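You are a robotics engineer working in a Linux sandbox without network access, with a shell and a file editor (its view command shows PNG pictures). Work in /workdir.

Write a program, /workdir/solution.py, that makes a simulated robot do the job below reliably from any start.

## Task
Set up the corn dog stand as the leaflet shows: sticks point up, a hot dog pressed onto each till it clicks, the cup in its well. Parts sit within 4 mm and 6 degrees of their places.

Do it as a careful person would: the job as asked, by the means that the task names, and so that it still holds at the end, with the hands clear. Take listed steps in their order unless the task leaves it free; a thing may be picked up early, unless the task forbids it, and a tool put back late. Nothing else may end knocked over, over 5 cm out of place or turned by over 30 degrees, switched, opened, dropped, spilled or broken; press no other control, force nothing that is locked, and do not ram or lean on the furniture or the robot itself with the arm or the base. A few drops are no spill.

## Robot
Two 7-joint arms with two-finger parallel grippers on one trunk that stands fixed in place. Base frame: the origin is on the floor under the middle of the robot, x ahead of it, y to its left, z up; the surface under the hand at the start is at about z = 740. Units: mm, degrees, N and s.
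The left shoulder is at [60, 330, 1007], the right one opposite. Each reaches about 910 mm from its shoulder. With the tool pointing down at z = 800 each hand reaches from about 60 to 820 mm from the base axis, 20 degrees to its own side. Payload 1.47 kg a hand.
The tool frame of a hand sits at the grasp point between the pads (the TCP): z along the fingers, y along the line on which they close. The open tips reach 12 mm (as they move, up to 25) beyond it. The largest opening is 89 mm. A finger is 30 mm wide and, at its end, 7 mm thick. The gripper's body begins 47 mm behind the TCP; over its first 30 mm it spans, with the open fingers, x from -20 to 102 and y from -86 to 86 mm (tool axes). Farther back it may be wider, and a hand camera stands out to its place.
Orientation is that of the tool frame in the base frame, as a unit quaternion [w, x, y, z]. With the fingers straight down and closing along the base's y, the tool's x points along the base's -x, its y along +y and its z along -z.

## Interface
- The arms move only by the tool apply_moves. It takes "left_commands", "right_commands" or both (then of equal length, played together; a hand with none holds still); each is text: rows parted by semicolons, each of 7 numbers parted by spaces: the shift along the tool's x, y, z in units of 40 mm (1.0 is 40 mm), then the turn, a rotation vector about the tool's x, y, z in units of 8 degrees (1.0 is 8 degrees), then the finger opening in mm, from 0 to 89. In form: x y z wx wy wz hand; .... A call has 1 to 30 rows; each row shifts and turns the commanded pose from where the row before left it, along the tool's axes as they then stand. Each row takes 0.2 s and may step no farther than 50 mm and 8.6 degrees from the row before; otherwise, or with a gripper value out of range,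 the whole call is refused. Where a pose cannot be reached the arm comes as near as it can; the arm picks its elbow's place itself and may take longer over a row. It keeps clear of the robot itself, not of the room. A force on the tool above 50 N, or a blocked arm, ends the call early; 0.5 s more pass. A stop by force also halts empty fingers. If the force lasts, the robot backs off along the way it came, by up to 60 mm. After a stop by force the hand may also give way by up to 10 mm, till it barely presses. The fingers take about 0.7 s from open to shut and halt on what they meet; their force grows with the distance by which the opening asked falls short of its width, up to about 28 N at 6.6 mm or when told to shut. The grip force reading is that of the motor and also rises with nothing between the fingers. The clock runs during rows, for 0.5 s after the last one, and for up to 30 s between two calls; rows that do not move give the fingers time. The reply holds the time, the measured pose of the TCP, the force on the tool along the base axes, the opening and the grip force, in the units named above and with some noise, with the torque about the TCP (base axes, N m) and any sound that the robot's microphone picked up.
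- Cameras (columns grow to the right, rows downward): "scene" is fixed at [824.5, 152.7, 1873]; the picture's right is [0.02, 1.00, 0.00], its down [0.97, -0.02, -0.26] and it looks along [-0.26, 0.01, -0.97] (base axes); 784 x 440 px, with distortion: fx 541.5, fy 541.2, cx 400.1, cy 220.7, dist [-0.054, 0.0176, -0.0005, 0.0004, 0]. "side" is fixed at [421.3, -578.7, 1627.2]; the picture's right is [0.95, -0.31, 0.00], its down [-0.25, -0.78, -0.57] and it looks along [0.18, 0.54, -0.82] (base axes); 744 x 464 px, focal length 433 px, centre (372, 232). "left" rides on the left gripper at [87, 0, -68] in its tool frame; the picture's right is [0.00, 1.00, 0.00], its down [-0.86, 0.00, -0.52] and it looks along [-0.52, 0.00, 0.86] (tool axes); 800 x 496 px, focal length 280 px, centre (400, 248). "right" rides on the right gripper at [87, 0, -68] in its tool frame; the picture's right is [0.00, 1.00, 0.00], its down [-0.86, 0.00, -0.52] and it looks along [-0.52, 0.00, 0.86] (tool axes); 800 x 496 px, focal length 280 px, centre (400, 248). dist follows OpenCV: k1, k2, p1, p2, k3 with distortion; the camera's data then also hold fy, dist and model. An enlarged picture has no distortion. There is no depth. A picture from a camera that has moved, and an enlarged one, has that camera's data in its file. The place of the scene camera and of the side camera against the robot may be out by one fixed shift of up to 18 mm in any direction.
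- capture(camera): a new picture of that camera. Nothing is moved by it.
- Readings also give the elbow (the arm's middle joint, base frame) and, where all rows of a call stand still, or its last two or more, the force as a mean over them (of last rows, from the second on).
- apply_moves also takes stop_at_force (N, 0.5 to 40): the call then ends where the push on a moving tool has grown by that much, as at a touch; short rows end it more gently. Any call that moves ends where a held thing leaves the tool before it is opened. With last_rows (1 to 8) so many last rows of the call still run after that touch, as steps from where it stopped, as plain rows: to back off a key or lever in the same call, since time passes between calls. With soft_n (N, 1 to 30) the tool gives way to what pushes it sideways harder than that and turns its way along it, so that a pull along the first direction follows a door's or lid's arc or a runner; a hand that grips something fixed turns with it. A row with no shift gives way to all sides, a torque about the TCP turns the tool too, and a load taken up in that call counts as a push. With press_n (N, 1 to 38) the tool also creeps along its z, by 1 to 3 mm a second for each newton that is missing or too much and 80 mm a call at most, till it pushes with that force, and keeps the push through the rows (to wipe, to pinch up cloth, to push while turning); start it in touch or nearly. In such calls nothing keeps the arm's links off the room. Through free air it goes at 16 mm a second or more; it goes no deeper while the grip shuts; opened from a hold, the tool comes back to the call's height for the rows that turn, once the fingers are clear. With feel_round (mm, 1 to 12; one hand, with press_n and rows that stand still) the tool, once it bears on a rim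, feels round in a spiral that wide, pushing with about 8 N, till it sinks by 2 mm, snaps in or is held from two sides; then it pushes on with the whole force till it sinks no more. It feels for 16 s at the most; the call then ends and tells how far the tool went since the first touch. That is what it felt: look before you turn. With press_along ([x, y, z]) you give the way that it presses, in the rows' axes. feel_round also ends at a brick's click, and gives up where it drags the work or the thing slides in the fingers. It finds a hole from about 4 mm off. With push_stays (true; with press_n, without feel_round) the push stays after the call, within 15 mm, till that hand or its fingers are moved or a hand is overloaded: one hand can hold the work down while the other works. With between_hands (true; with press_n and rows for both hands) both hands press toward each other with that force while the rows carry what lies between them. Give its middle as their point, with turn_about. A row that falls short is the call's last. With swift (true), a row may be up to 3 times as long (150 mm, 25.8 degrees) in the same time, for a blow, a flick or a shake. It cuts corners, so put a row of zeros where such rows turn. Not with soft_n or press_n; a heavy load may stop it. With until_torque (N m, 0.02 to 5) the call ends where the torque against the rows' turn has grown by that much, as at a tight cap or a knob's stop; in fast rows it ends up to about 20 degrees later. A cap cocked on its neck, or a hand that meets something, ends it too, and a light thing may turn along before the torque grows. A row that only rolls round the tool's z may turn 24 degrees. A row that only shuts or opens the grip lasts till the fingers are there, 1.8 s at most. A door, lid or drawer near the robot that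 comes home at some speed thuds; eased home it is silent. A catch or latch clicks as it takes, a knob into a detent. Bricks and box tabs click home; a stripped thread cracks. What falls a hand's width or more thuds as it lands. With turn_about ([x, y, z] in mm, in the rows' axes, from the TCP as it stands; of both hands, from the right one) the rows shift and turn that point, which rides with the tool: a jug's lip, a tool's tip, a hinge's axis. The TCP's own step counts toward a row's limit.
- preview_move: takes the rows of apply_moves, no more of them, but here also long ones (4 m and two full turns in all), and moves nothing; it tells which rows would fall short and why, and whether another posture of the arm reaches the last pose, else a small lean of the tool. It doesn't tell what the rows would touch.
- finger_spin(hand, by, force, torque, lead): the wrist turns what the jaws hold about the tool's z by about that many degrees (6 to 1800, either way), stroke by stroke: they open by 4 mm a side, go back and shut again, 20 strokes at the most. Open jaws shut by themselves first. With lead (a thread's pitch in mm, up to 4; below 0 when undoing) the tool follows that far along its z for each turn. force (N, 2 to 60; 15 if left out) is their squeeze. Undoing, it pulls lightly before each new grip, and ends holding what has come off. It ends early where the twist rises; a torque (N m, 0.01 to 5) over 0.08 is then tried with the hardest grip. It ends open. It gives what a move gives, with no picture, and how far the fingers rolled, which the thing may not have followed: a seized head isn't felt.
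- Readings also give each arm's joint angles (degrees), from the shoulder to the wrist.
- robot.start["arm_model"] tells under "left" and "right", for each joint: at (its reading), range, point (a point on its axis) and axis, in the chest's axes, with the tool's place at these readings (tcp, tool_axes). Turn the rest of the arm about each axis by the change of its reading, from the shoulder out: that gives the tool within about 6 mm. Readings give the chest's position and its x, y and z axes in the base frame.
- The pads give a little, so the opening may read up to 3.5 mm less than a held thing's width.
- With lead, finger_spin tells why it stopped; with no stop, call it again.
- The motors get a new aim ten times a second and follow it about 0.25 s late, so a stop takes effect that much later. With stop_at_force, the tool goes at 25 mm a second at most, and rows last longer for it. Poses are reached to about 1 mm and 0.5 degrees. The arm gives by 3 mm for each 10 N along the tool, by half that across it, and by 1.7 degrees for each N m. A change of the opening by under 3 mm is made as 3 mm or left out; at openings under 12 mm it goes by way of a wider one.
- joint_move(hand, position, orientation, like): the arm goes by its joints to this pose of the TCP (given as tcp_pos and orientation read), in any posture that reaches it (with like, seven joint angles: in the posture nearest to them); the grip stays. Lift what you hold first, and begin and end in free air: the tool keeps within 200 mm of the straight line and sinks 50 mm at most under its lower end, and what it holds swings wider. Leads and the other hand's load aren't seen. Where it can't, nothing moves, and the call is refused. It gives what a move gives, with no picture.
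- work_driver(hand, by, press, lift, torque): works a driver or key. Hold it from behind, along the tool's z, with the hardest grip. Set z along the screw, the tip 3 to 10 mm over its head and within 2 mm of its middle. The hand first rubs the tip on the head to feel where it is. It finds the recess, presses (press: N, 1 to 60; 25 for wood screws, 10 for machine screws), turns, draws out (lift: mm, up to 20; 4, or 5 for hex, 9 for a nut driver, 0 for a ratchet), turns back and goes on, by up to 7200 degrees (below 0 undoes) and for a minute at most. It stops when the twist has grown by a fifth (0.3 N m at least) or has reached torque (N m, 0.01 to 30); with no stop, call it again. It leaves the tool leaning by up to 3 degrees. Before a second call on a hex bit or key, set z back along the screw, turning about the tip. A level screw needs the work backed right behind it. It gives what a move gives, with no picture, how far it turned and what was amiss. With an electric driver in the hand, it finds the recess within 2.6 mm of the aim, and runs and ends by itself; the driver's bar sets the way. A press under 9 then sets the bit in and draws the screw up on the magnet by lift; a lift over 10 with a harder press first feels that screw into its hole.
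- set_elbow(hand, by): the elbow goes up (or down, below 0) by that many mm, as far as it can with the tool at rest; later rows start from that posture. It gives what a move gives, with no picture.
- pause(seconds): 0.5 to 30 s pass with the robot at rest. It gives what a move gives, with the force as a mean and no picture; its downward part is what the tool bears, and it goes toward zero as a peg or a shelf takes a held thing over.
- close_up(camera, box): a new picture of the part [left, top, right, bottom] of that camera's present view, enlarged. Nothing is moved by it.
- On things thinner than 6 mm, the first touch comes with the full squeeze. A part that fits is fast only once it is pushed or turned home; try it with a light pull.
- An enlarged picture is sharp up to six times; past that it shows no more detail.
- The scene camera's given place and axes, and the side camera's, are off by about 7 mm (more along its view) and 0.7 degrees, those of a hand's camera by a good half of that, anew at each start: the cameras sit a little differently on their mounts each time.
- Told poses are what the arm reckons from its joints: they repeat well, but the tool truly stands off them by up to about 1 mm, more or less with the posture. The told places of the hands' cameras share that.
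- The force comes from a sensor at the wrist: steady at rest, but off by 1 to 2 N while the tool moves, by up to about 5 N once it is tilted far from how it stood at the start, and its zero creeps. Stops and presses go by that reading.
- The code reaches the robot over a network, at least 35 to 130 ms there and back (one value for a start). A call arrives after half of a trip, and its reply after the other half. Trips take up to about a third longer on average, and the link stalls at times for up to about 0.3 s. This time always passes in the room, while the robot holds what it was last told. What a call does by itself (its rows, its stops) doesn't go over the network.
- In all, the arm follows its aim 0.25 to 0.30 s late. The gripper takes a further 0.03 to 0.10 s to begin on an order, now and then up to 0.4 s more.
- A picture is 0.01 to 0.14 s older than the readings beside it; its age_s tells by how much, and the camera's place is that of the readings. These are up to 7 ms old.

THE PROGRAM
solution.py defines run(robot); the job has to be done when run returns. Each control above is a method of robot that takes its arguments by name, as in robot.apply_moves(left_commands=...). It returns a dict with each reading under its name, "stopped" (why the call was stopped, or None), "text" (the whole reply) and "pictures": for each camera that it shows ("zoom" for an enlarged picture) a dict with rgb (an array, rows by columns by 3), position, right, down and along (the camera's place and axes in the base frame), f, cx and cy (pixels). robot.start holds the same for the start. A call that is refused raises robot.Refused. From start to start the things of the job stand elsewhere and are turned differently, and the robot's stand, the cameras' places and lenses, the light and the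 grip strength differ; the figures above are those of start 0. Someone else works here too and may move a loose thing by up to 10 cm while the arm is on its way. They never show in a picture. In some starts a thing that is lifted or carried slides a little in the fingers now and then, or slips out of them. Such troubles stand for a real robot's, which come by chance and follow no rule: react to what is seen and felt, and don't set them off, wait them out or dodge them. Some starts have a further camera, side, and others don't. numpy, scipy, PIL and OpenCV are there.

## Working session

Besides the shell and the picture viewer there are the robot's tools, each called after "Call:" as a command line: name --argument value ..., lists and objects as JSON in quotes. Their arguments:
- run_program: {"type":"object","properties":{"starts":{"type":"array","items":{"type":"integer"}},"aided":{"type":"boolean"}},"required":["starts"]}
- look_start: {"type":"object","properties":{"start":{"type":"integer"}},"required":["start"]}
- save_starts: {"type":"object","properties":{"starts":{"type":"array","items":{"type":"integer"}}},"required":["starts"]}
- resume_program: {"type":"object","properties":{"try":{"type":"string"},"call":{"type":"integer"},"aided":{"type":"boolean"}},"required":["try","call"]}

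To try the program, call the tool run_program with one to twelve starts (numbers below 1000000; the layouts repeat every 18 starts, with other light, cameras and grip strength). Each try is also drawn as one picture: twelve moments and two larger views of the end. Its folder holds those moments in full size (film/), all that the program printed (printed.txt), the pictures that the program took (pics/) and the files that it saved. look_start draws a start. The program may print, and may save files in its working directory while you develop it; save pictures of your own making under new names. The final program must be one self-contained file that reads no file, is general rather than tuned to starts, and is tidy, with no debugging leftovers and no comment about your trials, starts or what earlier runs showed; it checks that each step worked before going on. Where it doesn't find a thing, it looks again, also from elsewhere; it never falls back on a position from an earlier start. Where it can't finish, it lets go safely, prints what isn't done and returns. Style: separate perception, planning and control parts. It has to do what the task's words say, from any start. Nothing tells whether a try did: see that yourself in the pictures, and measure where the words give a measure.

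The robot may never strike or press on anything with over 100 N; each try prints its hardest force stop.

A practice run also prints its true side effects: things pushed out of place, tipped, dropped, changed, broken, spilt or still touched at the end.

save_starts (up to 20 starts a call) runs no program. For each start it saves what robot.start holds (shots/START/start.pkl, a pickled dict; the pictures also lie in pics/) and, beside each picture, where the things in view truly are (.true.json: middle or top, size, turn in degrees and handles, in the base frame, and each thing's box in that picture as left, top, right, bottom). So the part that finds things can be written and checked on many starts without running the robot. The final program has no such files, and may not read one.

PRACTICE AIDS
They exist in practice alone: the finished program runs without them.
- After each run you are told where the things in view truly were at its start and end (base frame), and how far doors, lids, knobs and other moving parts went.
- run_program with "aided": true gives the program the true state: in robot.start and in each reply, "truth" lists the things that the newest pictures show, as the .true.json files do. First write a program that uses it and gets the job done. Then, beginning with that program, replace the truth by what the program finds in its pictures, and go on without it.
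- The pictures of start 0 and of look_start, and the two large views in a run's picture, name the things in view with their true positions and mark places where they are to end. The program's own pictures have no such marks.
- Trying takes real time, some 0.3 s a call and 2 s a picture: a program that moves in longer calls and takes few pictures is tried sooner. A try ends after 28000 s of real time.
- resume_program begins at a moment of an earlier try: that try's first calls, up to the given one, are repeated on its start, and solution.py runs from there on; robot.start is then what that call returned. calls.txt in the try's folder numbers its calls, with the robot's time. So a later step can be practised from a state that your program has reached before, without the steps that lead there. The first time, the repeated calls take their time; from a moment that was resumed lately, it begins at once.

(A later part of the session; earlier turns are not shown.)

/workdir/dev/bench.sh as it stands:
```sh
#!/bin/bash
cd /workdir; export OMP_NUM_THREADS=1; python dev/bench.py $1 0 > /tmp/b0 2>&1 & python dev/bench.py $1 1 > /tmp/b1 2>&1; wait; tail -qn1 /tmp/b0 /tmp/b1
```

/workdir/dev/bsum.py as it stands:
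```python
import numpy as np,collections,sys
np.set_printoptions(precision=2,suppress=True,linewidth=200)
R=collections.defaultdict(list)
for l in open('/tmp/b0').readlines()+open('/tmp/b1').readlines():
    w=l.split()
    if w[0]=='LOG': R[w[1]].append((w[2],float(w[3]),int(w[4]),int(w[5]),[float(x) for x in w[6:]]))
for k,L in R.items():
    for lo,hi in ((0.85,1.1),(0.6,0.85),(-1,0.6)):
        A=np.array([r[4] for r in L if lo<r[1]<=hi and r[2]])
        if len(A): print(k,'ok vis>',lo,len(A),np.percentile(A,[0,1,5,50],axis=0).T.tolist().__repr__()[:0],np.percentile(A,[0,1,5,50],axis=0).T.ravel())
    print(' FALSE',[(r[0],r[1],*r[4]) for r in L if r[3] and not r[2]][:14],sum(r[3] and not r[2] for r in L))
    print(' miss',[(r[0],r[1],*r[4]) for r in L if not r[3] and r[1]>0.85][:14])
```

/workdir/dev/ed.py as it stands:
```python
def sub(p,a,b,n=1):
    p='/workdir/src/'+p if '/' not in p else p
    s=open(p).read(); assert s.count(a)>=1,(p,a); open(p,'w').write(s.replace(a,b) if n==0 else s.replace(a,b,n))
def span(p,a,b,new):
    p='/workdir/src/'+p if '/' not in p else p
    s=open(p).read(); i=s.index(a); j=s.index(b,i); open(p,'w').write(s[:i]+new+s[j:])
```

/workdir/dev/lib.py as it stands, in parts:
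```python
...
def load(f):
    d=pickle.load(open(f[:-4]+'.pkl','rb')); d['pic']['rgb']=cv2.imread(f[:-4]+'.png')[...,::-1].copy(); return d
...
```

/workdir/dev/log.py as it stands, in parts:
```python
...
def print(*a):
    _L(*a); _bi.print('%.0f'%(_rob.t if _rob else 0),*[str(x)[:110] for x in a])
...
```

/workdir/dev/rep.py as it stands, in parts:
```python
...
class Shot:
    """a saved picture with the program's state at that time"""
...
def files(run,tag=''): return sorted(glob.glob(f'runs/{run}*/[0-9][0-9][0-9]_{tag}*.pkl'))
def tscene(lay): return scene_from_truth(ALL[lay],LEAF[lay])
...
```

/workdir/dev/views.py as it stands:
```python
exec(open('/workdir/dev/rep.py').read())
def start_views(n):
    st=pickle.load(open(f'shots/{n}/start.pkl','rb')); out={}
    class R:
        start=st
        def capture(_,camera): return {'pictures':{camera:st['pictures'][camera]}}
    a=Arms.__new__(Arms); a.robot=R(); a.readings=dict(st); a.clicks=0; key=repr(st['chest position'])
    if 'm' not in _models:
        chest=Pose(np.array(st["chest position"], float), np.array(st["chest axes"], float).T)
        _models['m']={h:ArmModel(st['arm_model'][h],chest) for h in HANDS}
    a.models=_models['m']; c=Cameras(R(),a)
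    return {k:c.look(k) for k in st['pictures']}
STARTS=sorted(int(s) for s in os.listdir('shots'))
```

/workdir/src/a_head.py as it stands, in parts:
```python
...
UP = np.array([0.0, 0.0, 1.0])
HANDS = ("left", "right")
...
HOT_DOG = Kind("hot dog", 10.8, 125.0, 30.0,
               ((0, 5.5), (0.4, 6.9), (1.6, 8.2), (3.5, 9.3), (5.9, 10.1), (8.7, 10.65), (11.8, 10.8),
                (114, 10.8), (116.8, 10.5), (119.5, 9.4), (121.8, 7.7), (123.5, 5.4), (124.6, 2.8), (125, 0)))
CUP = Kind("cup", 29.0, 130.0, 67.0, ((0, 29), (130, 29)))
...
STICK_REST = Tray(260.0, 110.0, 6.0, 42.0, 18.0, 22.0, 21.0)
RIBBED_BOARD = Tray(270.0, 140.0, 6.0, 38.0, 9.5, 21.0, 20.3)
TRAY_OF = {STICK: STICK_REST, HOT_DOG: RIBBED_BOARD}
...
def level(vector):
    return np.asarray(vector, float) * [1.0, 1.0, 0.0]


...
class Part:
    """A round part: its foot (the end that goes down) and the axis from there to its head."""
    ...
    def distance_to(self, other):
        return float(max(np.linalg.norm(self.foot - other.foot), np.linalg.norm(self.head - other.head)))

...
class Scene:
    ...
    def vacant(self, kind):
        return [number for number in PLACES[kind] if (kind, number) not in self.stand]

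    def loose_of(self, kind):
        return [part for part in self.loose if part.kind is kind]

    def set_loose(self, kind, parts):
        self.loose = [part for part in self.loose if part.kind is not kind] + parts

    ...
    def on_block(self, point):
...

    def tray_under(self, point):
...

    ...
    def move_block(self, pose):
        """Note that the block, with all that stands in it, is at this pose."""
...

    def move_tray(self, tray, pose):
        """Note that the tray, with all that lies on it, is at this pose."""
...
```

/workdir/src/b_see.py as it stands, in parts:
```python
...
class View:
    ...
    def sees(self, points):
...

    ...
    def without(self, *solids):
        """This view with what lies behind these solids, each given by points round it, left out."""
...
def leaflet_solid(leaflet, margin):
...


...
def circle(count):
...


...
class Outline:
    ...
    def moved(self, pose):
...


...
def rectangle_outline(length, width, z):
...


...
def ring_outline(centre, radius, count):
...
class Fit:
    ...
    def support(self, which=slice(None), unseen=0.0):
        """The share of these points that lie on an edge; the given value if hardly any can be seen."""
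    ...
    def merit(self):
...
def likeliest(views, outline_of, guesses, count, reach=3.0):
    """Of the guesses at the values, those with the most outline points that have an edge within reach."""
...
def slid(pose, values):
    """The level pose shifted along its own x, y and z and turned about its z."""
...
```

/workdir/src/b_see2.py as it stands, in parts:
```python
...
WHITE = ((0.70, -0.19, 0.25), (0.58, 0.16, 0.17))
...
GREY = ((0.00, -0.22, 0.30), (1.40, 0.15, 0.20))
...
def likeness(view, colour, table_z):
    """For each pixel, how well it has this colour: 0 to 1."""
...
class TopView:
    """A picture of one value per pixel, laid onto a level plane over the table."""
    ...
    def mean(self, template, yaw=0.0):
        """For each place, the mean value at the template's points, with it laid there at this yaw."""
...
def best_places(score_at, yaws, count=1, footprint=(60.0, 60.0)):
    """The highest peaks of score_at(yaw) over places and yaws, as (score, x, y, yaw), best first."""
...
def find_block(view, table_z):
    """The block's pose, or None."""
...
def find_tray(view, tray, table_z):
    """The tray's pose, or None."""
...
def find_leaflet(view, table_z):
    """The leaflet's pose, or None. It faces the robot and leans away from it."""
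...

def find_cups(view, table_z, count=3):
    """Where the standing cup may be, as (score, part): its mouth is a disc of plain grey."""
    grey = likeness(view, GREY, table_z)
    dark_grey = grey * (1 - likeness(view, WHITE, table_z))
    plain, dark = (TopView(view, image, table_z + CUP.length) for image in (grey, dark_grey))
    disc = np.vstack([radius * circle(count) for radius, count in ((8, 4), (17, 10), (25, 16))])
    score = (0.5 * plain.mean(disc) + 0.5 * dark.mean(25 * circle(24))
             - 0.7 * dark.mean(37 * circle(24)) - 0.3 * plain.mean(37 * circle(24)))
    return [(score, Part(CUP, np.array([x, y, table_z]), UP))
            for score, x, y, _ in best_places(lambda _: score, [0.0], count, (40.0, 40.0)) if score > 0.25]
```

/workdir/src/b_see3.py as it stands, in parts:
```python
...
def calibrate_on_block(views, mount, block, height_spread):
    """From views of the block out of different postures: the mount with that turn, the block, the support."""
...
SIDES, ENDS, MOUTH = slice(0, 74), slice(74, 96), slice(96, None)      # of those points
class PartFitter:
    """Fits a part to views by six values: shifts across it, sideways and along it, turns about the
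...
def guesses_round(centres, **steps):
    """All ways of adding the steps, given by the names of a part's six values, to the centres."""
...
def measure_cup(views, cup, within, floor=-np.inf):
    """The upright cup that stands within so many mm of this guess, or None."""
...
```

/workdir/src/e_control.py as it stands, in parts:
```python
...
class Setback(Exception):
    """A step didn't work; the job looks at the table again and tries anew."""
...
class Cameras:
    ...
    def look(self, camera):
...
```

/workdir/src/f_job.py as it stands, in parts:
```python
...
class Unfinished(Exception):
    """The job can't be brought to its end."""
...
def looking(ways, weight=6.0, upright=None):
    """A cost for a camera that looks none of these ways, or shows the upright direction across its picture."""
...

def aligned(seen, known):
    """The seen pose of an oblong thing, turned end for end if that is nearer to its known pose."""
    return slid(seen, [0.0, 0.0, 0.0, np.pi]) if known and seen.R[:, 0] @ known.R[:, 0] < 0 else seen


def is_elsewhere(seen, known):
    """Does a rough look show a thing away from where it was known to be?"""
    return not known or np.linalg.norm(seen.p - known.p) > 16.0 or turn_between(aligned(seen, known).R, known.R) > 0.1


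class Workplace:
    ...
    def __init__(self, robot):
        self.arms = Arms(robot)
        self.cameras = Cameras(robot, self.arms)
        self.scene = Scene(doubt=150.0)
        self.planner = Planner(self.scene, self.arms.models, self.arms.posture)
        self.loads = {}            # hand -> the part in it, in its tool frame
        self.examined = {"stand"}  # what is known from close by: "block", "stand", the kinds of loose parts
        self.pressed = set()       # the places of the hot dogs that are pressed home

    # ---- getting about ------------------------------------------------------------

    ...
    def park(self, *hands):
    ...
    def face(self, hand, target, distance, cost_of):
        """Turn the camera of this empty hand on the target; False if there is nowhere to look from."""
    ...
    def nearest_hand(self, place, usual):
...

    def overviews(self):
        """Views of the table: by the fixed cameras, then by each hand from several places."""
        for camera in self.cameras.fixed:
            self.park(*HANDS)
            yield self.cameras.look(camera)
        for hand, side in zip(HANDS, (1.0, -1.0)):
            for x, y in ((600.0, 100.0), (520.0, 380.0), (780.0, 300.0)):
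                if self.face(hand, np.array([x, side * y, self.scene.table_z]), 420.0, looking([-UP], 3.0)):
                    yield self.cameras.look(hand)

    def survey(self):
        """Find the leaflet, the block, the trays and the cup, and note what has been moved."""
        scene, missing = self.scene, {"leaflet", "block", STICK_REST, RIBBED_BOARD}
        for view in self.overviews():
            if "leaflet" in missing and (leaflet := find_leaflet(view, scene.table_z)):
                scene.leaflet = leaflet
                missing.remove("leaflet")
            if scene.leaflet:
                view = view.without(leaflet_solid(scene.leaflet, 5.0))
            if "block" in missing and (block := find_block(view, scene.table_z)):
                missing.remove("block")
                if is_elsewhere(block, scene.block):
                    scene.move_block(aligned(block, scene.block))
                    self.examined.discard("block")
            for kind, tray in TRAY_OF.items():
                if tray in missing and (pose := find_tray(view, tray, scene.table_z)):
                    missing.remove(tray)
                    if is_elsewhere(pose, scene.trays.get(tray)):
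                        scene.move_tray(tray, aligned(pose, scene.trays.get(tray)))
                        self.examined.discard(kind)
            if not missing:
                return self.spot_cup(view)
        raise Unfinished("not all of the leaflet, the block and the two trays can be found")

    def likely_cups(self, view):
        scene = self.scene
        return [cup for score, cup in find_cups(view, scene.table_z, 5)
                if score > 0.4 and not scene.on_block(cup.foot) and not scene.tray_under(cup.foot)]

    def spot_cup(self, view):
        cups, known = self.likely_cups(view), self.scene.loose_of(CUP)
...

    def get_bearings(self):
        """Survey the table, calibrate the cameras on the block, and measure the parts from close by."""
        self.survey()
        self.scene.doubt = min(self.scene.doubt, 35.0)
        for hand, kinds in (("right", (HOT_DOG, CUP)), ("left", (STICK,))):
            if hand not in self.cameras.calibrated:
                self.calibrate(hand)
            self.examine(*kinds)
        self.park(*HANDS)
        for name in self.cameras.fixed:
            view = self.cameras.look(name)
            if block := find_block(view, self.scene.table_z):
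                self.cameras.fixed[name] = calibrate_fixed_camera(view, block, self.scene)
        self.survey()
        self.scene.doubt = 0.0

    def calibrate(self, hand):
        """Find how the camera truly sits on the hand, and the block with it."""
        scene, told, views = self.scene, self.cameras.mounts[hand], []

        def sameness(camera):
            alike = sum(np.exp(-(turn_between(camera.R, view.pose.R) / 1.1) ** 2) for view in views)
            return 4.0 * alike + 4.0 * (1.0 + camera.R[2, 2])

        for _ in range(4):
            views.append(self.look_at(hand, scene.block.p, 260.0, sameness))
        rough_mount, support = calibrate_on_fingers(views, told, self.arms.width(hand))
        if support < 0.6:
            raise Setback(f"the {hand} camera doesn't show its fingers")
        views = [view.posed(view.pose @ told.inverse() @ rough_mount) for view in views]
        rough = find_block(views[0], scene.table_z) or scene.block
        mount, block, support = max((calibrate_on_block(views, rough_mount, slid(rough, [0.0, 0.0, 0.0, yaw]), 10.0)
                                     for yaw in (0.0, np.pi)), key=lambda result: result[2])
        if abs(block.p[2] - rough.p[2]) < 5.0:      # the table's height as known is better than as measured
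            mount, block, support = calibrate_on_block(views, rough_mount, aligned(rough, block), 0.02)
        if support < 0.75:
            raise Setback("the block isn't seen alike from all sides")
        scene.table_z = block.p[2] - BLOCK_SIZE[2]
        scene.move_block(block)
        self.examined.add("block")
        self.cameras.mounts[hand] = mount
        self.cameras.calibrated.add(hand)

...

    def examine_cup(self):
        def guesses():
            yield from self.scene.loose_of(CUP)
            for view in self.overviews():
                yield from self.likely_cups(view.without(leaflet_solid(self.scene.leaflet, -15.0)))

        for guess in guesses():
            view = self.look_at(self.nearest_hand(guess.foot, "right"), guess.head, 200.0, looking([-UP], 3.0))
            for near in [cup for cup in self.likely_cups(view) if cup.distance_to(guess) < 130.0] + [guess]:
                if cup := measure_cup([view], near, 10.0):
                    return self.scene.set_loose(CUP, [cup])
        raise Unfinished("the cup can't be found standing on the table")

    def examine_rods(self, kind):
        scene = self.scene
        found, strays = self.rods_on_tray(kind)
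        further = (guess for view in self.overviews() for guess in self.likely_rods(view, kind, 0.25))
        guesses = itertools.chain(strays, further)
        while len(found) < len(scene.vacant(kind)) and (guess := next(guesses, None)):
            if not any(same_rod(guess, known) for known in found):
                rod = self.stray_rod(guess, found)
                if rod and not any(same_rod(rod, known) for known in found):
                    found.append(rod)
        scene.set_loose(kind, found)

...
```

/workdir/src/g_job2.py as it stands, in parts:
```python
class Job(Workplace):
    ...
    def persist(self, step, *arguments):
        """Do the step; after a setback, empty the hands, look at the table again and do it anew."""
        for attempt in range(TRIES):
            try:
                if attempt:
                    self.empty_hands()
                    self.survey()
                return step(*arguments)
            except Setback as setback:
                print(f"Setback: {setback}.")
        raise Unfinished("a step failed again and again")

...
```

```bash
cd /workdir && sed -i "s/if int(f.split('\/')\[2\]\[:3\])<16:/if int(f.split('\/')[2][:3])<16 and 'start54' not in f and 'start53' not in f:/" dev/bench.py; time dev/bench.sh block,trays,leaflet,cup; python dev/bsum.py
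```

```text
Still running in the background as job /tmp/bash_jobs.1000/1ab44382b9c3 (pid 9463).
```

```bash
cd /workdir && cat > /tmp/a.py <<'E'
exec(open('/workdir/dev/views.py').read())
s=Shot('019_start104',9); print([(p.kind.name,p.foot) for p in s.scene.loose], tscene(14).loose_of(CUP)[0].foot, s.scene.doubt)
for n in (1,2):
    s=Shot('019_start104',n); sc=tscene(14); print([(round(a,2),b.foot) for a,b in find_cups(s.view.without(leaflet_solid(sc.leaflet,5.0)),740.,5)])
E
OMP_NUM_THREADS=1 python /tmp/a.py
```

```text
[('cup', array([1034.,  634.,  740.]))] [ 857. -226.  740.] 35.0
[(0.32, array([380., 102., 740.])), (0.3, array([696., 164., 740.])), (0.28, array([736., 166., 740.])), (0.27, array([618., 158., 740.])), (0.26, array([ 844., -222.,  740.]))]
[(0.49, array([1034.,  634.,  740.])), (0.4, array([ 964., -348.,  740.])), (0.39, array([350., 604., 740.])), (0.36, array([872., 394., 740.])), (0.35, array([ 284., -412.,  740.]))]
```

```bash
cat /tmp/bash_jobs.1000/1ab44382b9c3/stdout; grep -h "^cup" /tmp/b0 /tmp/b1 | cut -c1-150 | head -30; cd /workdir; cat src/b_see3.py
```

```text
{'block': 'visible 308 found 307 false 1 partly 62', 'tray110': 'visible 201 found 198 false 0 partly 46', 'tray140': 'visible 200 found 199 false 4 partly 72', 'leaflet': 'visible 136 found 136 false 0 partly 19', 'cup': 'visible 216 found 166 false 0 partly 11'}
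{'block': 'visible 295 found 294 false 4 partly 53', 'tray110': 'visible 198 found 190 false 1 partly 59', 'tray140': 'visible 167 found 167 false 1 partly 86', 'leaflet': 'visible 122 found 122 false 0 partly 14', 'cup': 'visible 200 found 175 false 0 partly 24'}
block ok vis> 0.85 596  [  0.45   0.53   0.59   0.84 132.   160.   175.   202.  ]
block ok vis> 0.6 118  [  0.43   0.44   0.48   0.67 106.   106.   109.   160.  ]
block ok vis> -1 8  [  0.42   0.42   0.42   0.49 106.   106.35 107.75 131.  ]
 FALSE [('222_side', 0.99, 0.94, 134.0), ('11_right', 0.69, 0.68, 111.0), ('213_right', 0.78, 0.73, 122.0), ('227_right', 0.66, 0.62, 107.0), ('285_right', 0.76, 0.71, 117.0)] 5
 miss [('013_start1/004_calibrate', 0.91, 0.68, 82.0)]
tray110 ok vis> 0.85 388  [0.51 0.53 0.57 0.83]
tray110 ok vis> 0.6 105  [0.5  0.5  0.51 0.61]
tray110 ok vis> -1 16  [0.51 0.51 0.51 0.54]
 FALSE [('291_side', 1.0, 0.52)] 1
 miss [('2_right', 0.88, 0.5), ('270_right', 0.96, 0.47), ('296_side', 0.89, 0.48), ('201_side', 1.0, 0.5), ('247_right', 0.86, 0.49), ('251_side', 0.86, 0.42), ('259_right', 1.0, 0.49), ('016_start37/004_calibrate', 0.89, 0.43), ('017_start55/004_calibrate', 0.99, 0.46), ('018_start55/004_calibrate', 0.99, 0.47)]
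tray140 ok vis> 0.85 360  [0.56 0.65 0.74 0.89]
tray140 ok vis> 0.6 162  [0.5  0.52 0.56 0.67]
tray140 ok vis> -1 31  [0.5  0.5  0.5  0.54]
 FALSE [('214_side', 0.89, 0.78), ('015_start22/011_calibrate', 0.0, 0.55), ('015_start26/002_calibrate', 0.26, 0.64), ('016_start46/005_calibrate', 0.54, 0.64), ('019_start106/014_overviews', 0.54, 0.52)] 5
 miss []
leaflet ok vis> 0.85 258  [0.76 0.88 0.95 1.31]
leaflet ok vis> 0.6 31  [0.77 0.79 0.83 1.01]
leaflet ok vis> -1 28  [0.75 0.75 0.76 0.8 ]
 FALSE [] 0
 miss []
cup ok vis> 0.85 341  [0.37 0.41 0.47 1.16]
cup ok vis> 0.6 35  [0.3  0.33 0.41 0.56]
cup ok vis> -1 18  [0.37 0.38 0.41 0.48]
 FALSE [] 0
 miss [('0_scene', 1.0, 0.86), ('0_right', 1.0, 0.5), ('0_side', 0.9, 1.41), ('2_scene', 1.0, 1.23), ('2_right', 1.0, 0.72), ('2_left', 1.0, 0.63), ('2_side', 1.0, 0.99), ('4_scene', 1.0, 1.37), ('4_right', 1.0, 0.63), ('4_side', 1.0, 1.36), ('6_scene', 1.0, 1.51), ('6_side', 1.0, 1.29), ('8_right', 1.0, 0.8), ('8_side', 1.0, 1.14)]
cup 4_right vis 1.00 miss [(0.44, array([874., 576.]))]
cup 12_side vis 1.00 miss [(0.42, array([ 772., -252.])), (0.42, array([626., 634.]))]
cup 14_side vis 1.00 miss []
cup 202_right vis 1.00 miss [(0.43, array([ 868., -222.])), (0.41, array([ 340., -108.]))]
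cup 210_side vis 1.00 miss [(0.45, array([814., 300.])), (0.44, array([816., 260.]))]
cup 212_scene vis 1.00 miss [(0.54, array([284., -26.]))]
cup 214_side vis 1.00 miss [(0.48, array([760., 360.])), (0.46, array([ 284., -192.])), (0.46, array([824., 318.])), (0.45, array([818., 364.]))]
cup 220_right vis 1.00 miss [(0.44, array([ 330., -118.])), (0.4, array([376., -18.]))]
cup 228_side vis 1.00 miss [(0.54, array([762., 306.]))]
cup 230_scene vis 1.00 miss [(0.44, array([998., 122.]))]
cup 230_right vis 1.00 miss [(0.43, array([ 370., -144.])), (0.41, array([1034.,  554.]))]
cup 230_side vis 1.00 miss [(0.49, array([ 290., -368.])), (0.46, array([1034.,  634.])), (0.4, array([490., 528.]))]
cup 232_side vis 1.00 miss [(0.52, array([426., 586.])), (0.41, array([876., 594.]))]
cup 236_side vis 1.00 miss [(0.51, array([284., 468.])), (0.45, array([ 284., -472.])), (0.44, array([ 390., -424.])), (0.43, array([508., 454.])), (0
cup 238_right vis 1.00 miss [(0.43, array([384.,  26.]))]
cup 246_side vis 1.00 miss [(0.45, array([810., 340.])), (0.42, array([812., 288.])), (0.41, array([714., 336.]))]
cup 248_right vis 1.00 miss []
cup 256_right vis 1.00 miss [(0.44, array([378., -18.]))]
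cup 264_side vis 1.00 miss [(0.48, array([476., 568.])), (0.43, array([284., 574.])), (0.43, array([ 798., -234.]))]
cup 266_scene vis 1.00 miss [(0.55, array([290., 152.])), (0.46, array([290.,  46.]))]
cup 266_right vis 1.00 miss [(0.46, array([776., 430.])), (0.44, array([1034.,  618.])), (0.42, array([ 286., -166.])), (0.4, array([366., -56.]))]
cup 266_side vis 1.00 miss [(0.48, array([1034.,  578.])), (0.43, array([ 926., -346.])), (0.41, array([1004., -636.]))]
cup 274_right vis 1.00 miss []
cup 284_scene vis 1.00 miss [(0.48, array([284., 154.])), (0.45, array([1004.,  134.]))]
cup 284_right vis 1.00 miss [(0.46, array([ 370., -168.])), (0.41, array([ 308., -234.]))]
cup 284_side vis 1.00 miss [(0.51, array([ 284., -338.])), (0.49, array([ 284., -290.]))]
cup 286_side vis 1.00 miss [(0.46, array([800., 334.])), (0.43, array([ 284., -204.])), (0.43, array([742., 362.]))]
cup 015_start32/001_overviews vis 1.00 miss [(0.54, array([284., -44.])), (0.5, array([290.,   2.]))]
cup 015_start33/003_calibrate vis 1.00 miss [(0.45, array([476., -14.]))]
cup 015_start34/003_calibrate vis 1.00 miss []


# ---- measuring things whose place is roughly known ------------------------------------

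def seen_through(view, correction):
    """How things seem moved in this view if its camera truly stands off by this correction."""
    return view.pose @ correction.inverse() @ view.pose.inverse()


def calibrate_on_fingers(views, mount, opening):
    """Where a hand's camera sits, all but a turn about the fingertips, and the support for that."""
    views, fingers = [view.posed(mount) for view in views], finger_outline(opening)
    for view in views:
        view.open = np.ones_like(view.open)

    def fit_from(start, views, reaches):
        return fit_outline(views, lambda values, view: fingers.moved(seen_through(view, nudge(values))),
                           [6, 6, 10, 0.001, 0.001, 0.008], reaches, start)

    starts = itertools.product((-9, -3, 3, 9), (-9, -3, 3, 9), (-22, -11, 0, 11, 22), [0], [0], [0])
    rough = max((fit_from(start, views[:2], (10, 6, 3, 2)) for start in starts), key=Fit.merit)
    fit = fit_from(rough.values, views, (3, 2, 2))
    return mount @ nudge(fit.values), fit.support()


def calibrate_on_block(views, mount, block, height_spread):
    """From views of the block out of different postures: the mount with that turn, the block, the support."""
    fingertips = Pose(mount.to_local([0.0, 0.0, 5.0]), np.eye(3))

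    def correction(values):
        return fingertips @ nudge([0.0, 0.0, 0.0, *values[4:6], 0.0]) @ fingertips.inverse()

    def outline_of(values, view):
        seen = slid(block, values).shifted(values[6:].reshape(-1, 3)[views.index(view)])
        return block_outline(seen_through(view, correction(values)) @ seen, view.pose.p, HOLES)

    spread = [10, 10, height_spread, 0.05, 0.01, 0.01] + [ARM_ERROR] * 3 * len(views)
    fit = fit_outline(views, outline_of, spread, (14, 8, 4, 2, 2))
    return mount @ correction(fit.values), slid(block, fit.values), fit.support()


def calibrate_fixed_camera(view, seen_block, scene):
    """The true pose of a fixed camera, to which the block, now measured, seemed to be at seen_block."""
    view = view.posed(view.pose.shifted(scene.block.p - seen_block.p))
    outline = Outline.join(block_outline(scene.block, view.pose.p, []),
                           *(tray_outline(tray, pose, False) for tray, pose in scene.trays.items()))
    fit = fit_outline([view], lambda values, _: outline.moved(seen_through(view, nudge(values))),
                      [15, 15, 15, 0.012, 0.012, 0.012], (5, 3, 2, 2))
    return view.pose @ nudge(fit.values)


def measure_block(view, block, holes):
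    """The block's pose, as reckoned by the arm that looks, and the share of its edges that are seen there."""
    fit = fit_outline([view], lambda values, _: block_outline(slid(block, values), view.pose.p, holes),
                      [3.0, 3.0, ARM_ERROR, 0.015], (8, 4, 2, 2))
    return slid(block, fit.values), fit.support()


def measure_tray(view, tray, pose):
    starts = [[x, y, 0.0, 0.0] for x in (-3.0, 3.0) for y in (-5.0, 0.0, 5.0)]
    fit = max((fit_outline([view], lambda values, _: tray_outline(tray, slid(pose, values), tray is STICK_REST),
                           [4, 8, 0.1, 0.05], (6, 4, 2, 2), start) for start in starts),
              key=lambda fit: fit.matched.sum())
    return slid(pose, fit.values)


def centred_on(pose, rods):
    """A tray's pose, slid along its rails so that the rods which lie across them are in its notches."""
    offsets = [min(pose.to_local(rod.middle)[0] - NOTCH_OFFSETS, key=abs) for rod in rods
               if abs(rod.axis @ pose.R[:, 1]) > 0.995 and lies_within(pose, (260.0, 60.0), rod.middle)]
    return pose.shifted(np.median(offsets) * pose.R[:, 0]) if len(offsets) > 2 else pose


def part_outline(part, eye, floor=-np.inf):
    """What shows of a part above the floor: both sides, its foot, its head, and a cup's mouth."""
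    outline = Outline.join(side_outline(part, eye, np.linspace(3.0, part.kind.length - 3.0, 37)),
                           end_outline(part, eye, -1), end_outline(part, eye, 1))
    outline.shown = outline.points[:, 2] > floor
    if part.kind is not CUP:
        return outline
    rim = Pose(part.head, axes_from(part.axis, [0.3, 0.1, 1.0]))
    mouth = ring_outline(np.zeros(3), CUP_MOUTH, 60).moved(rim)
    mouth.shown[:] = rim.to_local(eye)[2] > 15.0
    outline.shown &= np.linalg.norm(rim.to_local(eye)[:2]) > 2.0 * CUP.radius
    return Outline.join(outline, mouth)


SIDES, ENDS, MOUTH = slice(0, 74), slice(74, 96), slice(96, None)      # of those points


class PartFitter:
    """Fits a part to views by six values: shifts across it, sideways and along it, turns about the
    first two of these ways (at the pivot, a distance from its foot), and a change of its girth."""

    def __init__(self, views, part, pivot=None, across=(0.3, 0.1, 1.0), floor=-np.inf):
        self.views, self.part, self.floor = views, part, floor
        pivot = part.kind.length / 2 if pivot is None else pivot
        self.frame = Pose(part.at(pivot), axes_from(part.axis, across))

    def part_at(self, values):
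        part = self.part.moved(self.frame @ nudge([*values[:5], 0.0]) @ self.frame.inverse())
        return Part(part.kind, part.foot, part.axis, part.girth + values[5])

    def outline_at(self, values, view):
        return part_outline(self.part_at(values), view.pose.p, self.floor)

    def fit(self, spread, reaches, starts=(None,)):
        """The part and its fit; of several starts, the one that ends best."""
        fit = max((fit_outline(self.views, self.outline_at, spread, reaches, start) for start in starts),
                  key=Fit.merit)
        return self.part_at(fit.values), fit

    def likeliest(self, guesses, count, reach=3.0):
        return likeliest(self.views, self.outline_at, guesses, count, reach)


def guesses_round(centres, **steps):
    """All ways of adding the steps, given by the names of a part's six values, to the centres."""
    names = ("across", "sideways", "along", "swing", "tilt", "girth")
    grid = np.array(list(itertools.product(*(steps.get(name, [0.0]) for name in names))))
    return [np.asarray(centre) + offset for centre in centres for offset in grid]


def fitter_in_hand(views, part, tool):
    """A fitter for a part that may have slid along the pads and turned between them."""
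    return PartFitter(views, part, (tool.p - part.foot) @ part.axis, np.cross(tool.R[:, 1], part.axis))


def check_in_hand(view, part, tool):
    """The held part as the hand's own camera shows it, and whether it sits where it was thought to."""
    fitter, spread = fitter_in_hand([view], part, tool), np.array([0.5, 0.5, 1.5, 0.004, 0.004, 0.04])
    centred = fitter.fit(spread * [0.01, 1, 0.01, 1, 0.01, 1], (4, 2))[1].values
    starts = fitter.likeliest(guesses_round([centred], along=np.arange(-6.0, 6.1, 0.75)), 2, 1.5)
    found, fit = fitter.fit(spread, (2, 2), starts)
    moved = np.abs(view.project([found.foot, found.head]) - view.project([part.foot, part.head]))[:, 1].max()
    return found, moved < 2.5 and min(fit.support(SIDES), fit.support(ENDS)) > 0.6


def measure_in_hand(own_view, side_view, part, tool):
    """The held part after it has slid or turned, or None."""
    both = fitter_in_hand([own_view, side_view], part, tool)
    starts = fitter_in_hand([side_view], part, tool).likeliest(
        guesses_round([np.zeros(6)], across=np.arange(-7.5, 7.6, 1.5), tilt=np.radians(np.arange(-44, 45, 2))), 5)
    starts = both.likeliest(guesses_round(starts, along=np.arange(-46.0, 46.1, 2.0)), 6)
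    found, fit = both.fit([4.0, 1.0, 15.0, 0.005, 0.4, 0.05], (4, 3, 2, 2), starts)
    return found if fit.support() > 0.55 else None


def fit_lying(view, rod, within):
    fitter = PartFitter([view], rod, across=UP)
    starts = fitter.likeliest(guesses_round([np.zeros(6)], sideways=np.arange(-3.0, 3.1, 1.5),
                                            swing=np.radians([-2, 0, 2])), 2)
    starts = [fitter.fit([0.3, 3.0, 0.01, 0.03, 0.003, 0.03], (4, 2), starts)[1].values]
    starts = fitter.likeliest(guesses_round(starts, along=np.arange(-within, within + 0.1, 1.0)), 3, 2.0)
    return fitter.fit([ARM_ERROR, 3.0, within, 0.03, 0.003, 0.03], (3, 2, 2), starts)


def measure_lying(view, rod, within):
    """The stick or hot dog that lies at this guess's height and within so many mm of it, or None."""
    found, fit = fit_lying(view, rod, within)
    return found if fit.support(SIDES) > 0.7 and fit.support(ENDS) > 0.45 else None


def colour_evidence(view, image, kind, middles, axes):
    """For each of many rods, how well the image is bright on it and dark beside it and beyond its ends."""
    half, flank = kind.length / 2, kind.radius + 3.5
    stations = np.linspace(7.0 - half, half - 7.0, 10)
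    template = np.vstack([lattice(stations, np.array([-0.5, 0.5]) * kind.radius), lattice(stations, (-flank, flank)),
                          lattice((-half - 10.0, -half - 4.0, half + 4.0, half + 10.0), [0.0])])
    weights = np.repeat([1.0 / 20, -0.5 / 20, -0.4 / 4], [20, 20, 4])
    sideways = unit(np.cross(axes, middles - view.pose.p))
    points = middles[:, None] + template[:, :1] * axes[:, None] + template[:, 1:] * sideways[:, None]
    return sample(np.where(view.open, image, np.float32(0.3)), view.project(points)) @ weights


def likeliest_rod(views, images, rod, floor, **steps):
    """Of the rods so many steps off this one, that which the images show best, and its least evidence.

    Steps across go along the first view's line of sight.
    """
    kind, sight = rod.kind, views[0].pose.p - rod.middle
    frame = axes_from(rod.axis, sight)
    guesses = np.array(guesses_round([np.zeros(6)], **steps))
    middles = rod.middle + guesses[:, :3] @ [unit(sight), frame[:, 1], rod.axis]
    axes = Rotation.from_rotvec(guesses[:, 3:] @ frame.T).apply(rod.axis)
    evidence = np.array([colour_evidence(view, image, kind, middles, axes) for view, image in zip(views, images)])
    buried = middles[:, 2] - np.abs(axes[:, 2]) * kind.length / 2 < floor
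    best = (evidence.sum(0) - buried).argmax()
    return Part(kind, middles[best] - axes[best] * kind.length / 2, axes[best]), evidence[:, best].min()


def measure_stray(views, rod, table_z):
    """The stick or hot dog that lies at any height and slant where the first view shows this guess, or None."""
    images = [cv2.GaussianBlur(rod_likeness(view, rod.kind, table_z), (0, 0), 0.8) for view in views]
    rod, _ = likeliest_rod(views, images, rod, table_z - 2.0, across=np.arange(-40.0, 71.0, 2.0),
                           along=np.arange(-25.0, 26.0, 5.0), tilt=np.radians(np.arange(-50, 51, 2)))
    rod, evidence = likeliest_rod(views, images, rod, table_z - 2.0, across=np.arange(-3.0, 3.1),
                                  sideways=np.arange(-2.0, 2.1), along=np.arange(-6.0, 6.1, 2.0),
                                  swing=np.radians(np.arange(-2, 3)), tilt=np.radians(np.arange(-3, 4)))
    fits = []
    for guess in (rod, rod.reversed()):
        fitter = PartFitter(views, guess, across=UP)
        starts = fitter.likeliest(guesses_round([np.zeros(6)], along=np.arange(-20.0, 20.1, 2.0)), 3)
        fits.append(fitter.fit([2.0, 2.0, 12.0, 0.02, 0.03, 0.03], (3, 2, 2), starts))
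    found, fit = max(fits, key=lambda pair: pair[1].merit())
    return found if evidence + fit.support(SIDES) > 1.05 and fit.support(ENDS) > 0.45 else None


def foot_evidence(view, rod):
    """Above 1 if the rod's foot is plainly its blunt or bored end, below -1 if its head is."""
    if rod.kind is STICK:
        return (fit_lying(view, rod, 12.0)[1].merit() - fit_lying(view, rod.reversed(), 12.0)[1].merit()) / 12
    return bore_evidence(view, rod) - bore_evidence(view, rod.reversed())


def bore_evidence(view, hot_dog):
    """Above 1 if the foot shows the sharp rim of a dark bore, a little below 0 if it is in view and smooth."""
    toward, angles = view.pose.p - hot_dog.foot, np.radians(np.arange(-60, 61, 15))
    spokes = np.column_stack([np.cos(angles), np.sin(angles)]) @ axes_from(hot_dog.axis, toward)[:, :2].T
    points = hot_dog.foot + spokes[:, None] * np.arange(2.5, 10.1, 0.5)[:, None]
    if unit(toward) @ hot_dog.axis > -0.5 or not view.sees(points.reshape(-1, 3)).all():
        return 0.0
    shades = np.log(sample(view.rgb[..., 0], view.project(points)) + 8.0)
    rises = shades[:, 3:] - shades[:, :-3]
    rim = np.median(rises.max(1) - np.median(rises, 1))
    return float(np.clip((rim - 0.2) / 0.12, -0.45, 2.0))


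def measure_standing(views, part, block):
    """The stick, or the hot dog on it, that leans a little about its hole; None if it isn't there."""
    top = block.p[2]
    fitter = PartFitter(views, part, top - HOLE_DEPTH / 2 - part.foot[2], level(views[0].pose.R[:, 2]), top + 1)
    leans = np.linspace(-0.045, 0.045, 7)
    starts = fitter.likeliest(guesses_round([np.zeros(6)], swing=leans, tilt=leans), 3)
    found, fit = fitter.fit([0.5, 0.5, 0.3 if part.kind is STICK else 1.0, 0.025, 0.025, 0.03], (4, 3, 2, 2), starts)
    return found if fit.support(SIDES) > 0.58 and fit.support(ENDS, unseen=1.0) > 0.4 else None


def measure_cup(views, cup, within, floor=-np.inf):
    """The upright cup that stands within so many mm of this guess, or None."""
    fitter, steps = PartFitter(views, cup, floor=floor), np.arange(-within, within + 0.1, 2.5)
    starts = fitter.likeliest(guesses_round([np.zeros(6)], across=steps, sideways=steps), 3)
    found, fit = fitter.fit([within, within, 0.5, 0.002, 0.002, 0.001], (4, 3, 2, 2), starts)
    plain = min(fit.support(MOUTH, unseen=1.0), fit.support(SIDES, unseen=1.0)) > 0.55
    return found if plain and fit.matched.sum() >= 30 else None
```

```bash
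cd /workdir && cat > /tmp/cupb.py <<'E'
exec(open('/workdir/dev/views.py').read())
part=int(sys.argv[1]); rows=[]
def cases():
    for n in STARTS[part::2]:
        for k,v in start_views(n).items(): yield '%d_%s'%(n,k),n%18,v
    for f in sorted(files('01[6-9]','overviews'))[part::2]:
        if int(f.split('/')[2][:3])<16 and 'start5' not in f:
            s=Shot('',f); yield f[5:-4],s.lay,s.view
for name,lay,v in cases():
    sc=tscene(lay); c=sc.loose_of(CUP)[0]; vis=v.sees(ring_outline(c.head,37,20).points).mean(); vv=v.without(leaflet_solid(sc.leaflet,-15.0))
    L=[(s,k) for s,k in find_cups(vv,740.,10) if not sc.on_block(k.foot) and not sc.tray_under(k.foot)]
    R=[]; t=time.process_time()
    for s,k in L:
        fitter,steps=PartFitter([v],k),np.arange(-6,6.1,3)
        starts=fitter.likeliest(guesses_round([np.zeros(6)],across=steps,sideways=steps),1)
        found,fit=fitter.fit([6,6,8,0.002,0.002,0.001],(3,2,2),starts)
        R.append((found.distance_to(c)<45,s,fit.support(MOUTH),fit.support(SIDES),fit.support(ENDS),fit.merit(),fit.seen.sum()))
    rows.append((name,vis,R,time.process_time()-t))
pickle.dump(rows,open('/tmp/cup%d.pkl'%part,'wb'))
E
export OMP_NUM_THREADS=1; python /tmp/cupb.py 0 & python /tmp/cupb.py 1; wait
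cat > /tmp/cups.py <<'E'
import pickle,numpy as np
np.set_printoptions(precision=2,suppress=True,linewidth=200)
rows=pickle.load(open('/tmp/cup0.pkl','rb'))+pickle.load(open('/tmp/cup1.pkl','rb'))
print('time',np.mean([r[3] for r in rows]))
for cam in ('scene','side','right','left'):
    V=[r for r in rows if r[1]>0.85 and r[0].endswith(cam)]
    T=np.array([max([x for x in r[2] if x[0]],key=lambda x:x[5]) for r in V if any(x[0] for x in r[2])],float); F=np.array([x for r in rows if r[0].endswith(cam) for x in r[2] if not x[0]],float)
    print(cam,len(V),'proposed',len(T),'first by colour',sum(bool(r[2]) and r[2][0][0] for r in V),'first by merit',sum(bool(r[2]) and max(r[2],key=lambda x:x[5])[0] for r in V))
    print(' T',np.percentile(T[:,1:],[2,10,50],axis=0).T.ravel()); print(' F',np.percentile(F[:,1:],[50,95,99.5],axis=0).T.ravel())
E
python /tmp/cups.py
```

```text
time 0.27306544444071146
scene 110 proposed 109 first by colour 101 first by merit 109
 T [  0.39   0.58   0.8    0.54   0.67   0.9    0.17   0.42   0.69   0.41   0.58   0.91  15.28  47.6   88.   155.16 156.   156.  ]
 F [  0.31   0.52   0.66   0.37   0.55   0.67   0.38   0.7    0.89   0.27   0.5    0.72 -37.     6.2   32.56 156.   156.   156.  ]
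side 100 proposed 89 first by colour 81 first by merit 88
 T [  0.38   0.53   0.8    0.66   0.75   0.92   0.53   0.67   0.82   0.55   0.67   0.86  54.04  75.   110.   132.6  156.   156.  ]
 F [  0.34   0.5    0.6    0.37   0.62   0.8    0.31   0.65   0.89   0.32   0.57   0.75 -46.    13.    42.26 156.   156.   156.  ]
right 60 proposed 48 first by colour 48 first by merit 47
 T [  0.4    0.53   0.77   0.17   0.66   0.85   0.     0.36   0.85   0.     0.35   0.86  -3.16  43.   108.    60.   156.   156.  ]
 F [  0.3    0.42   0.47   0.33   0.52   0.63   0.28   0.79   1.     0.29   0.55   0.68 -50.    16.9   53.   156.   156.   156.  ]
left 36 proposed 33 first by colour 33 first by merit 33
 T [  0.61   0.71   0.83   0.74   0.77   0.83   0.73   0.78   0.85   0.57   0.73   0.91  76.8   96.   110.   150.6  156.   156.  ]
 F [  0.32   0.43   0.49   0.27   0.52   0.6    0.31   0.82   1.     0.27   0.53   0.67 -48.    12.4   46.   156.   156.   156.  ]
```

```bash
cd /workdir && cat > /tmp/e.py <<'E'
exec(open('/workdir/dev/ed.py').read())
s=open('/workdir/src/b_see2.py').read()
s=s[:s.index('def find_cups')]+'''def find_cups(view, table_z):
    """Where the standing cup may be, the likeliest place first: its mouth is a grey disc with a sharp rim."""
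    grey = likeness(view, GREY, table_z)
    dark_grey = grey * (1 - likeness(view, WHITE, table_z))
    plain, dark = (TopView(view, image, table_z + CUP.length) for image in (grey, dark_grey))
    disc = np.vstack([radius * circle(count) for radius, count in ((8, 4), (17, 10), (25, 16))])
    scores = (0.5 * plain.mean(disc) + 0.5 * dark.mean(25 * circle(24))
              - 0.7 * dark.mean(37 * circle(24)) - 0.3 * plain.mean(37 * circle(24)))
    found = []
    for score, x, y, _ in best_places(lambda _: scores, [0.0], 10, (40.0, 40.0)):
        fitter, steps = PartFitter([view], Part(CUP, np.array([x, y, table_z]), UP)), np.arange(-6.0, 6.1, 3.0)
        starts = fitter.likeliest(guesses_round([np.zeros(6)], across=steps, sideways=steps), 1)
        cup, fit = fitter.fit([6.0, 6.0, 8.0, 0.002, 0.002, 0.001], (3, 2, 2), starts)
        found.append((score + fit.merit() / 100, Part(CUP, level(cup.foot) + table_z * UP, UP)))
    return [cup for score, cup in sorted(found, key=lambda pair: -pair[0]) if score > 0.85]
'''
open('/workdir/src/b_see2.py','w').write(s)

span('f_job.py','    def overviews(self):','    def get_bearings','''    def overviews(self):
        """Views of the table from many places; the fixed cameras' come first, unless they may have misled."""
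        def fixed_views():
            for camera in self.cameras.fixed:
                self.park(*HANDS)
                yield self.cameras.look(camera)

        def hand_views():
            for hand, side in zip(HANDS, (1.0, -1.0)):
                for x, y in ((600.0, 100.0), (520.0, 380.0), (780.0, 300.0)):
                    if self.face(hand, np.array([x, side * y, self.scene.table_z]), 420.0, looking([-UP], 3.0)):
                        yield self.cameras.look(hand)

        return itertools.chain(*((hand_views(), fixed_views()) if self.wary else (fixed_views(), hand_views())))

    def survey(self):
        """Find the leaflet, the block, the trays and the cup, and note what has been moved."""
        scene, missing, views = self.scene, {"leaflet", "block", STICK_REST, RIBBED_BOARD}, []
        for view in self.overviews():
            views.append(view)
            if "leaflet" in missing and (leaflet := find_leaflet(view, scene.table_z)):
                scene.leaflet = leaflet
                missing.remove("leaflet")
            if scene.leaflet:
                view = view.without(leaflet_solid(scene.leaflet, 5.0))
            if "block" in missing and (block := find_block(view, scene.table_z)):
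                missing.remove("block")
                if is_elsewhere(block, scene.block):
                    scene.move_block(aligned(block, scene.block))
                    self.examined.discard("block")
            for kind, tray in TRAY_OF.items():
                if tray in missing and (pose := find_tray(view, tray, scene.table_z)):
                    missing.remove(tray)
                    if is_elsewhere(pose, scene.trays.get(tray)):
                        scene.move_tray(tray, aligned(pose, scene.trays.get(tray)))
                        self.examined.discard(kind)
            if not missing:
                return self.spot_cup(views)
        raise Unfinished("not all of the leaflet, the block and the two trays can be found")

    def likely_cups(self, view):
        scene = self.scene
        return [cup for cup in find_cups(view.without(leaflet_solid(scene.leaflet, -15.0)), scene.table_z)
                if not scene.on_block(cup.foot)]

    def spot_cup(self, views):
        """Note the loose cup's place if these views show it elsewhere."""
        cups = [cup for view in views if self.scene.vacant(CUP) for cup in self.likely_cups(view)]
        if cups and not any(cup.distance_to(known) < 16.0 for cup in cups for known in self.scene.loose_of(CUP)):
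            self.scene.set_loose(CUP, cups[:1])
            self.examined.discard(CUP)

''')
sub('f_job.py','(("right", (HOT_DOG, CUP)),','(("right", (CUP, HOT_DOG)),')
sub('f_job.py','''        self.pressed = set()       # the places of the hot dogs that are pressed home
''','''        self.pressed = set()       # the places of the hot dogs that are pressed home
        self.wary = False          # has the step in hand gone wrong time and again?
''')
span('f_job.py','        rough = find_block(views[0], scene.table_z) or scene.block','        scene.table_z = block.p[2]','''        guesses = itertools.chain((find_block(view, scene.table_z) for view in views), [scene.block])
        found = next(filter(None, (calibrate_near(views, rough_mount, guess) for guess in guesses if guess)), None)
        if found is None:
            raise Setback("the block isn't seen alike from all sides")
        mount, block = found
''')
sub('b_see3.py','def calibrate_fixed_camera','''def calibrate_near(views, mount, guess):
    """The mount and the block, which is close to this guess but may be turned end for end; None if it isn't."""
    found = max((calibrate_on_block(views, mount, slid(guess, [0.0, 0.0, 0.0, yaw]), 10.0) for yaw in (0.0, np.pi)),
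                key=lambda result: result[2])
    if abs(found[1].p[2] - guess.p[2]) < 5.0:      # the table's height as known is better than as measured
        found = calibrate_on_block(views, mount, aligned(guess, found[1]), 0.02)
    return found[:2] if found[2] > 0.75 else None


def calibrate_fixed_camera''')
s=open('/workdir/src/f_job.py').read(); i=s.index('def aligned'); j=s.index('def is_elsewhere'); al=s[i:j]; open('/workdir/src/f_job.py','w').write(s[:i]+s[j:])
open('/workdir/src/b_see.py','a').write('\n\n'+al.rstrip()+'\n')
span('f_job.py','    def examine_cup','    def examine_rods','''    def examine_cup(self):
        further = (cup for view in self.overviews() for cup in self.likely_cups(view))
        for guess in itertools.chain(self.scene.loose_of(CUP), further):
            hand = self.nearest_hand(guess.foot, "right")
            if not self.face(hand, guess.head, 200.0, looking([-UP], 3.0)):
                continue
            view = self.cameras.look(hand)
            for near in [cup for cup in self.likely_cups(view) if cup.distance_to(guess) < 130.0] + [guess]:
                if cup := measure_cup([view], near, 10.0):
                    return self.scene.set_loose(CUP, [cup])
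        raise Unfinished("the cup can't be found standing on the table")

''')
sub('g_job2.py','''            try:
                if attempt:
''','''            self.wary = attempt in (3, 4)
            try:
                if attempt:
''')
E
python /tmp/e.py; cat > /tmp/a.py <<'E'
exec(open('/workdir/dev/views.py').read())
import collections
R=collections.defaultdict(list)
for f in files('01[4-9]','overviews')+files('01[4-9]','examine_block'):
    s=Shot('',f); sc=s.scene
    if not sc.stand: continue
    v=s.view.without(leaflet_solid(sc.leaflet,5.0)); b=find_block(v,sc.table_z); vis=v.sees(rectangle_outline(360,100,0).moved(sc.block).points).mean()
    R[s.camera if s.camera not in HANDS else f.split('_')[-1]].append((int(DBG[1]),len(sc.stand),round(vis,2),b and round(np.linalg.norm(b.p-sc.block.p)),f[5:20]))
for k,L in R.items(): print(k,len(L),sorted(L,key=lambda r:r[0])[:8],[l for l in L if l[3] and l[3]>16])
E
OMP_NUM_THREADS=1 python /tmp/a.py
```

```text
scene 142 [(164, 12, np.float64(1.0), 2, '015_start33/126'), (164, 12, np.float64(1.0), 2, '015_start33/129'), (164, 12, np.float64(1.0), 2, '015_start33/132'), (164, 12, np.float64(1.0), 2, '015_start33/135'), (164, 12, np.float64(1.0), 2, '015_start33/138'), (164, 11, np.float64(1.0), 1, '018_start52/199'), (166, 11, np.float64(1.0), 1, '018_start52/130'), (168, 11, np.float64(1.0), 1, '018_start52/147')] []
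side 11 [(123, 11, np.float64(1.0), 1, '018_start52/151'), (129, 11, np.float64(1.0), 1, '018_start52/201'), (131, 11, np.float64(1.0), 1, '018_start52/167'), (133, 11, np.float64(1.0), 1, '018_start52/132'), (135, 11, np.float64(1.0), 1, '018_start52/184'), (159, 9, np.float64(1.0), 1, '018_start52/108'), (211, 5, np.float64(1.0), 1, '017_start54/121'), (211, 5, np.float64(1.0), 1, '017_start54/128')] []
overviews.pkl 48 [(6, 11, np.float64(0.04), None, '018_start52/177'), (14, 5, np.float64(0.17), None, '017_start54/154'), (17, 5, np.float64(0.19), None, '017_start54/139'), (29, 11, np.float64(0.32), None, '018_start52/161'), (29, 11, np.float64(0.39), None, '018_start52/196'), (31, 11, np.float64(0.39), None, '018_start52/146'), (32, 11, np.float64(0.39), None, '018_start52/162'), (38, 5, np.float64(0.62), None, '017_start54/134')] []
block.pkl 2 [(182, 9, np.float64(1.0), 1, '019_start103/07'), (192, 6, np.float64(1.0), 2, '018_start51/092')] []
```

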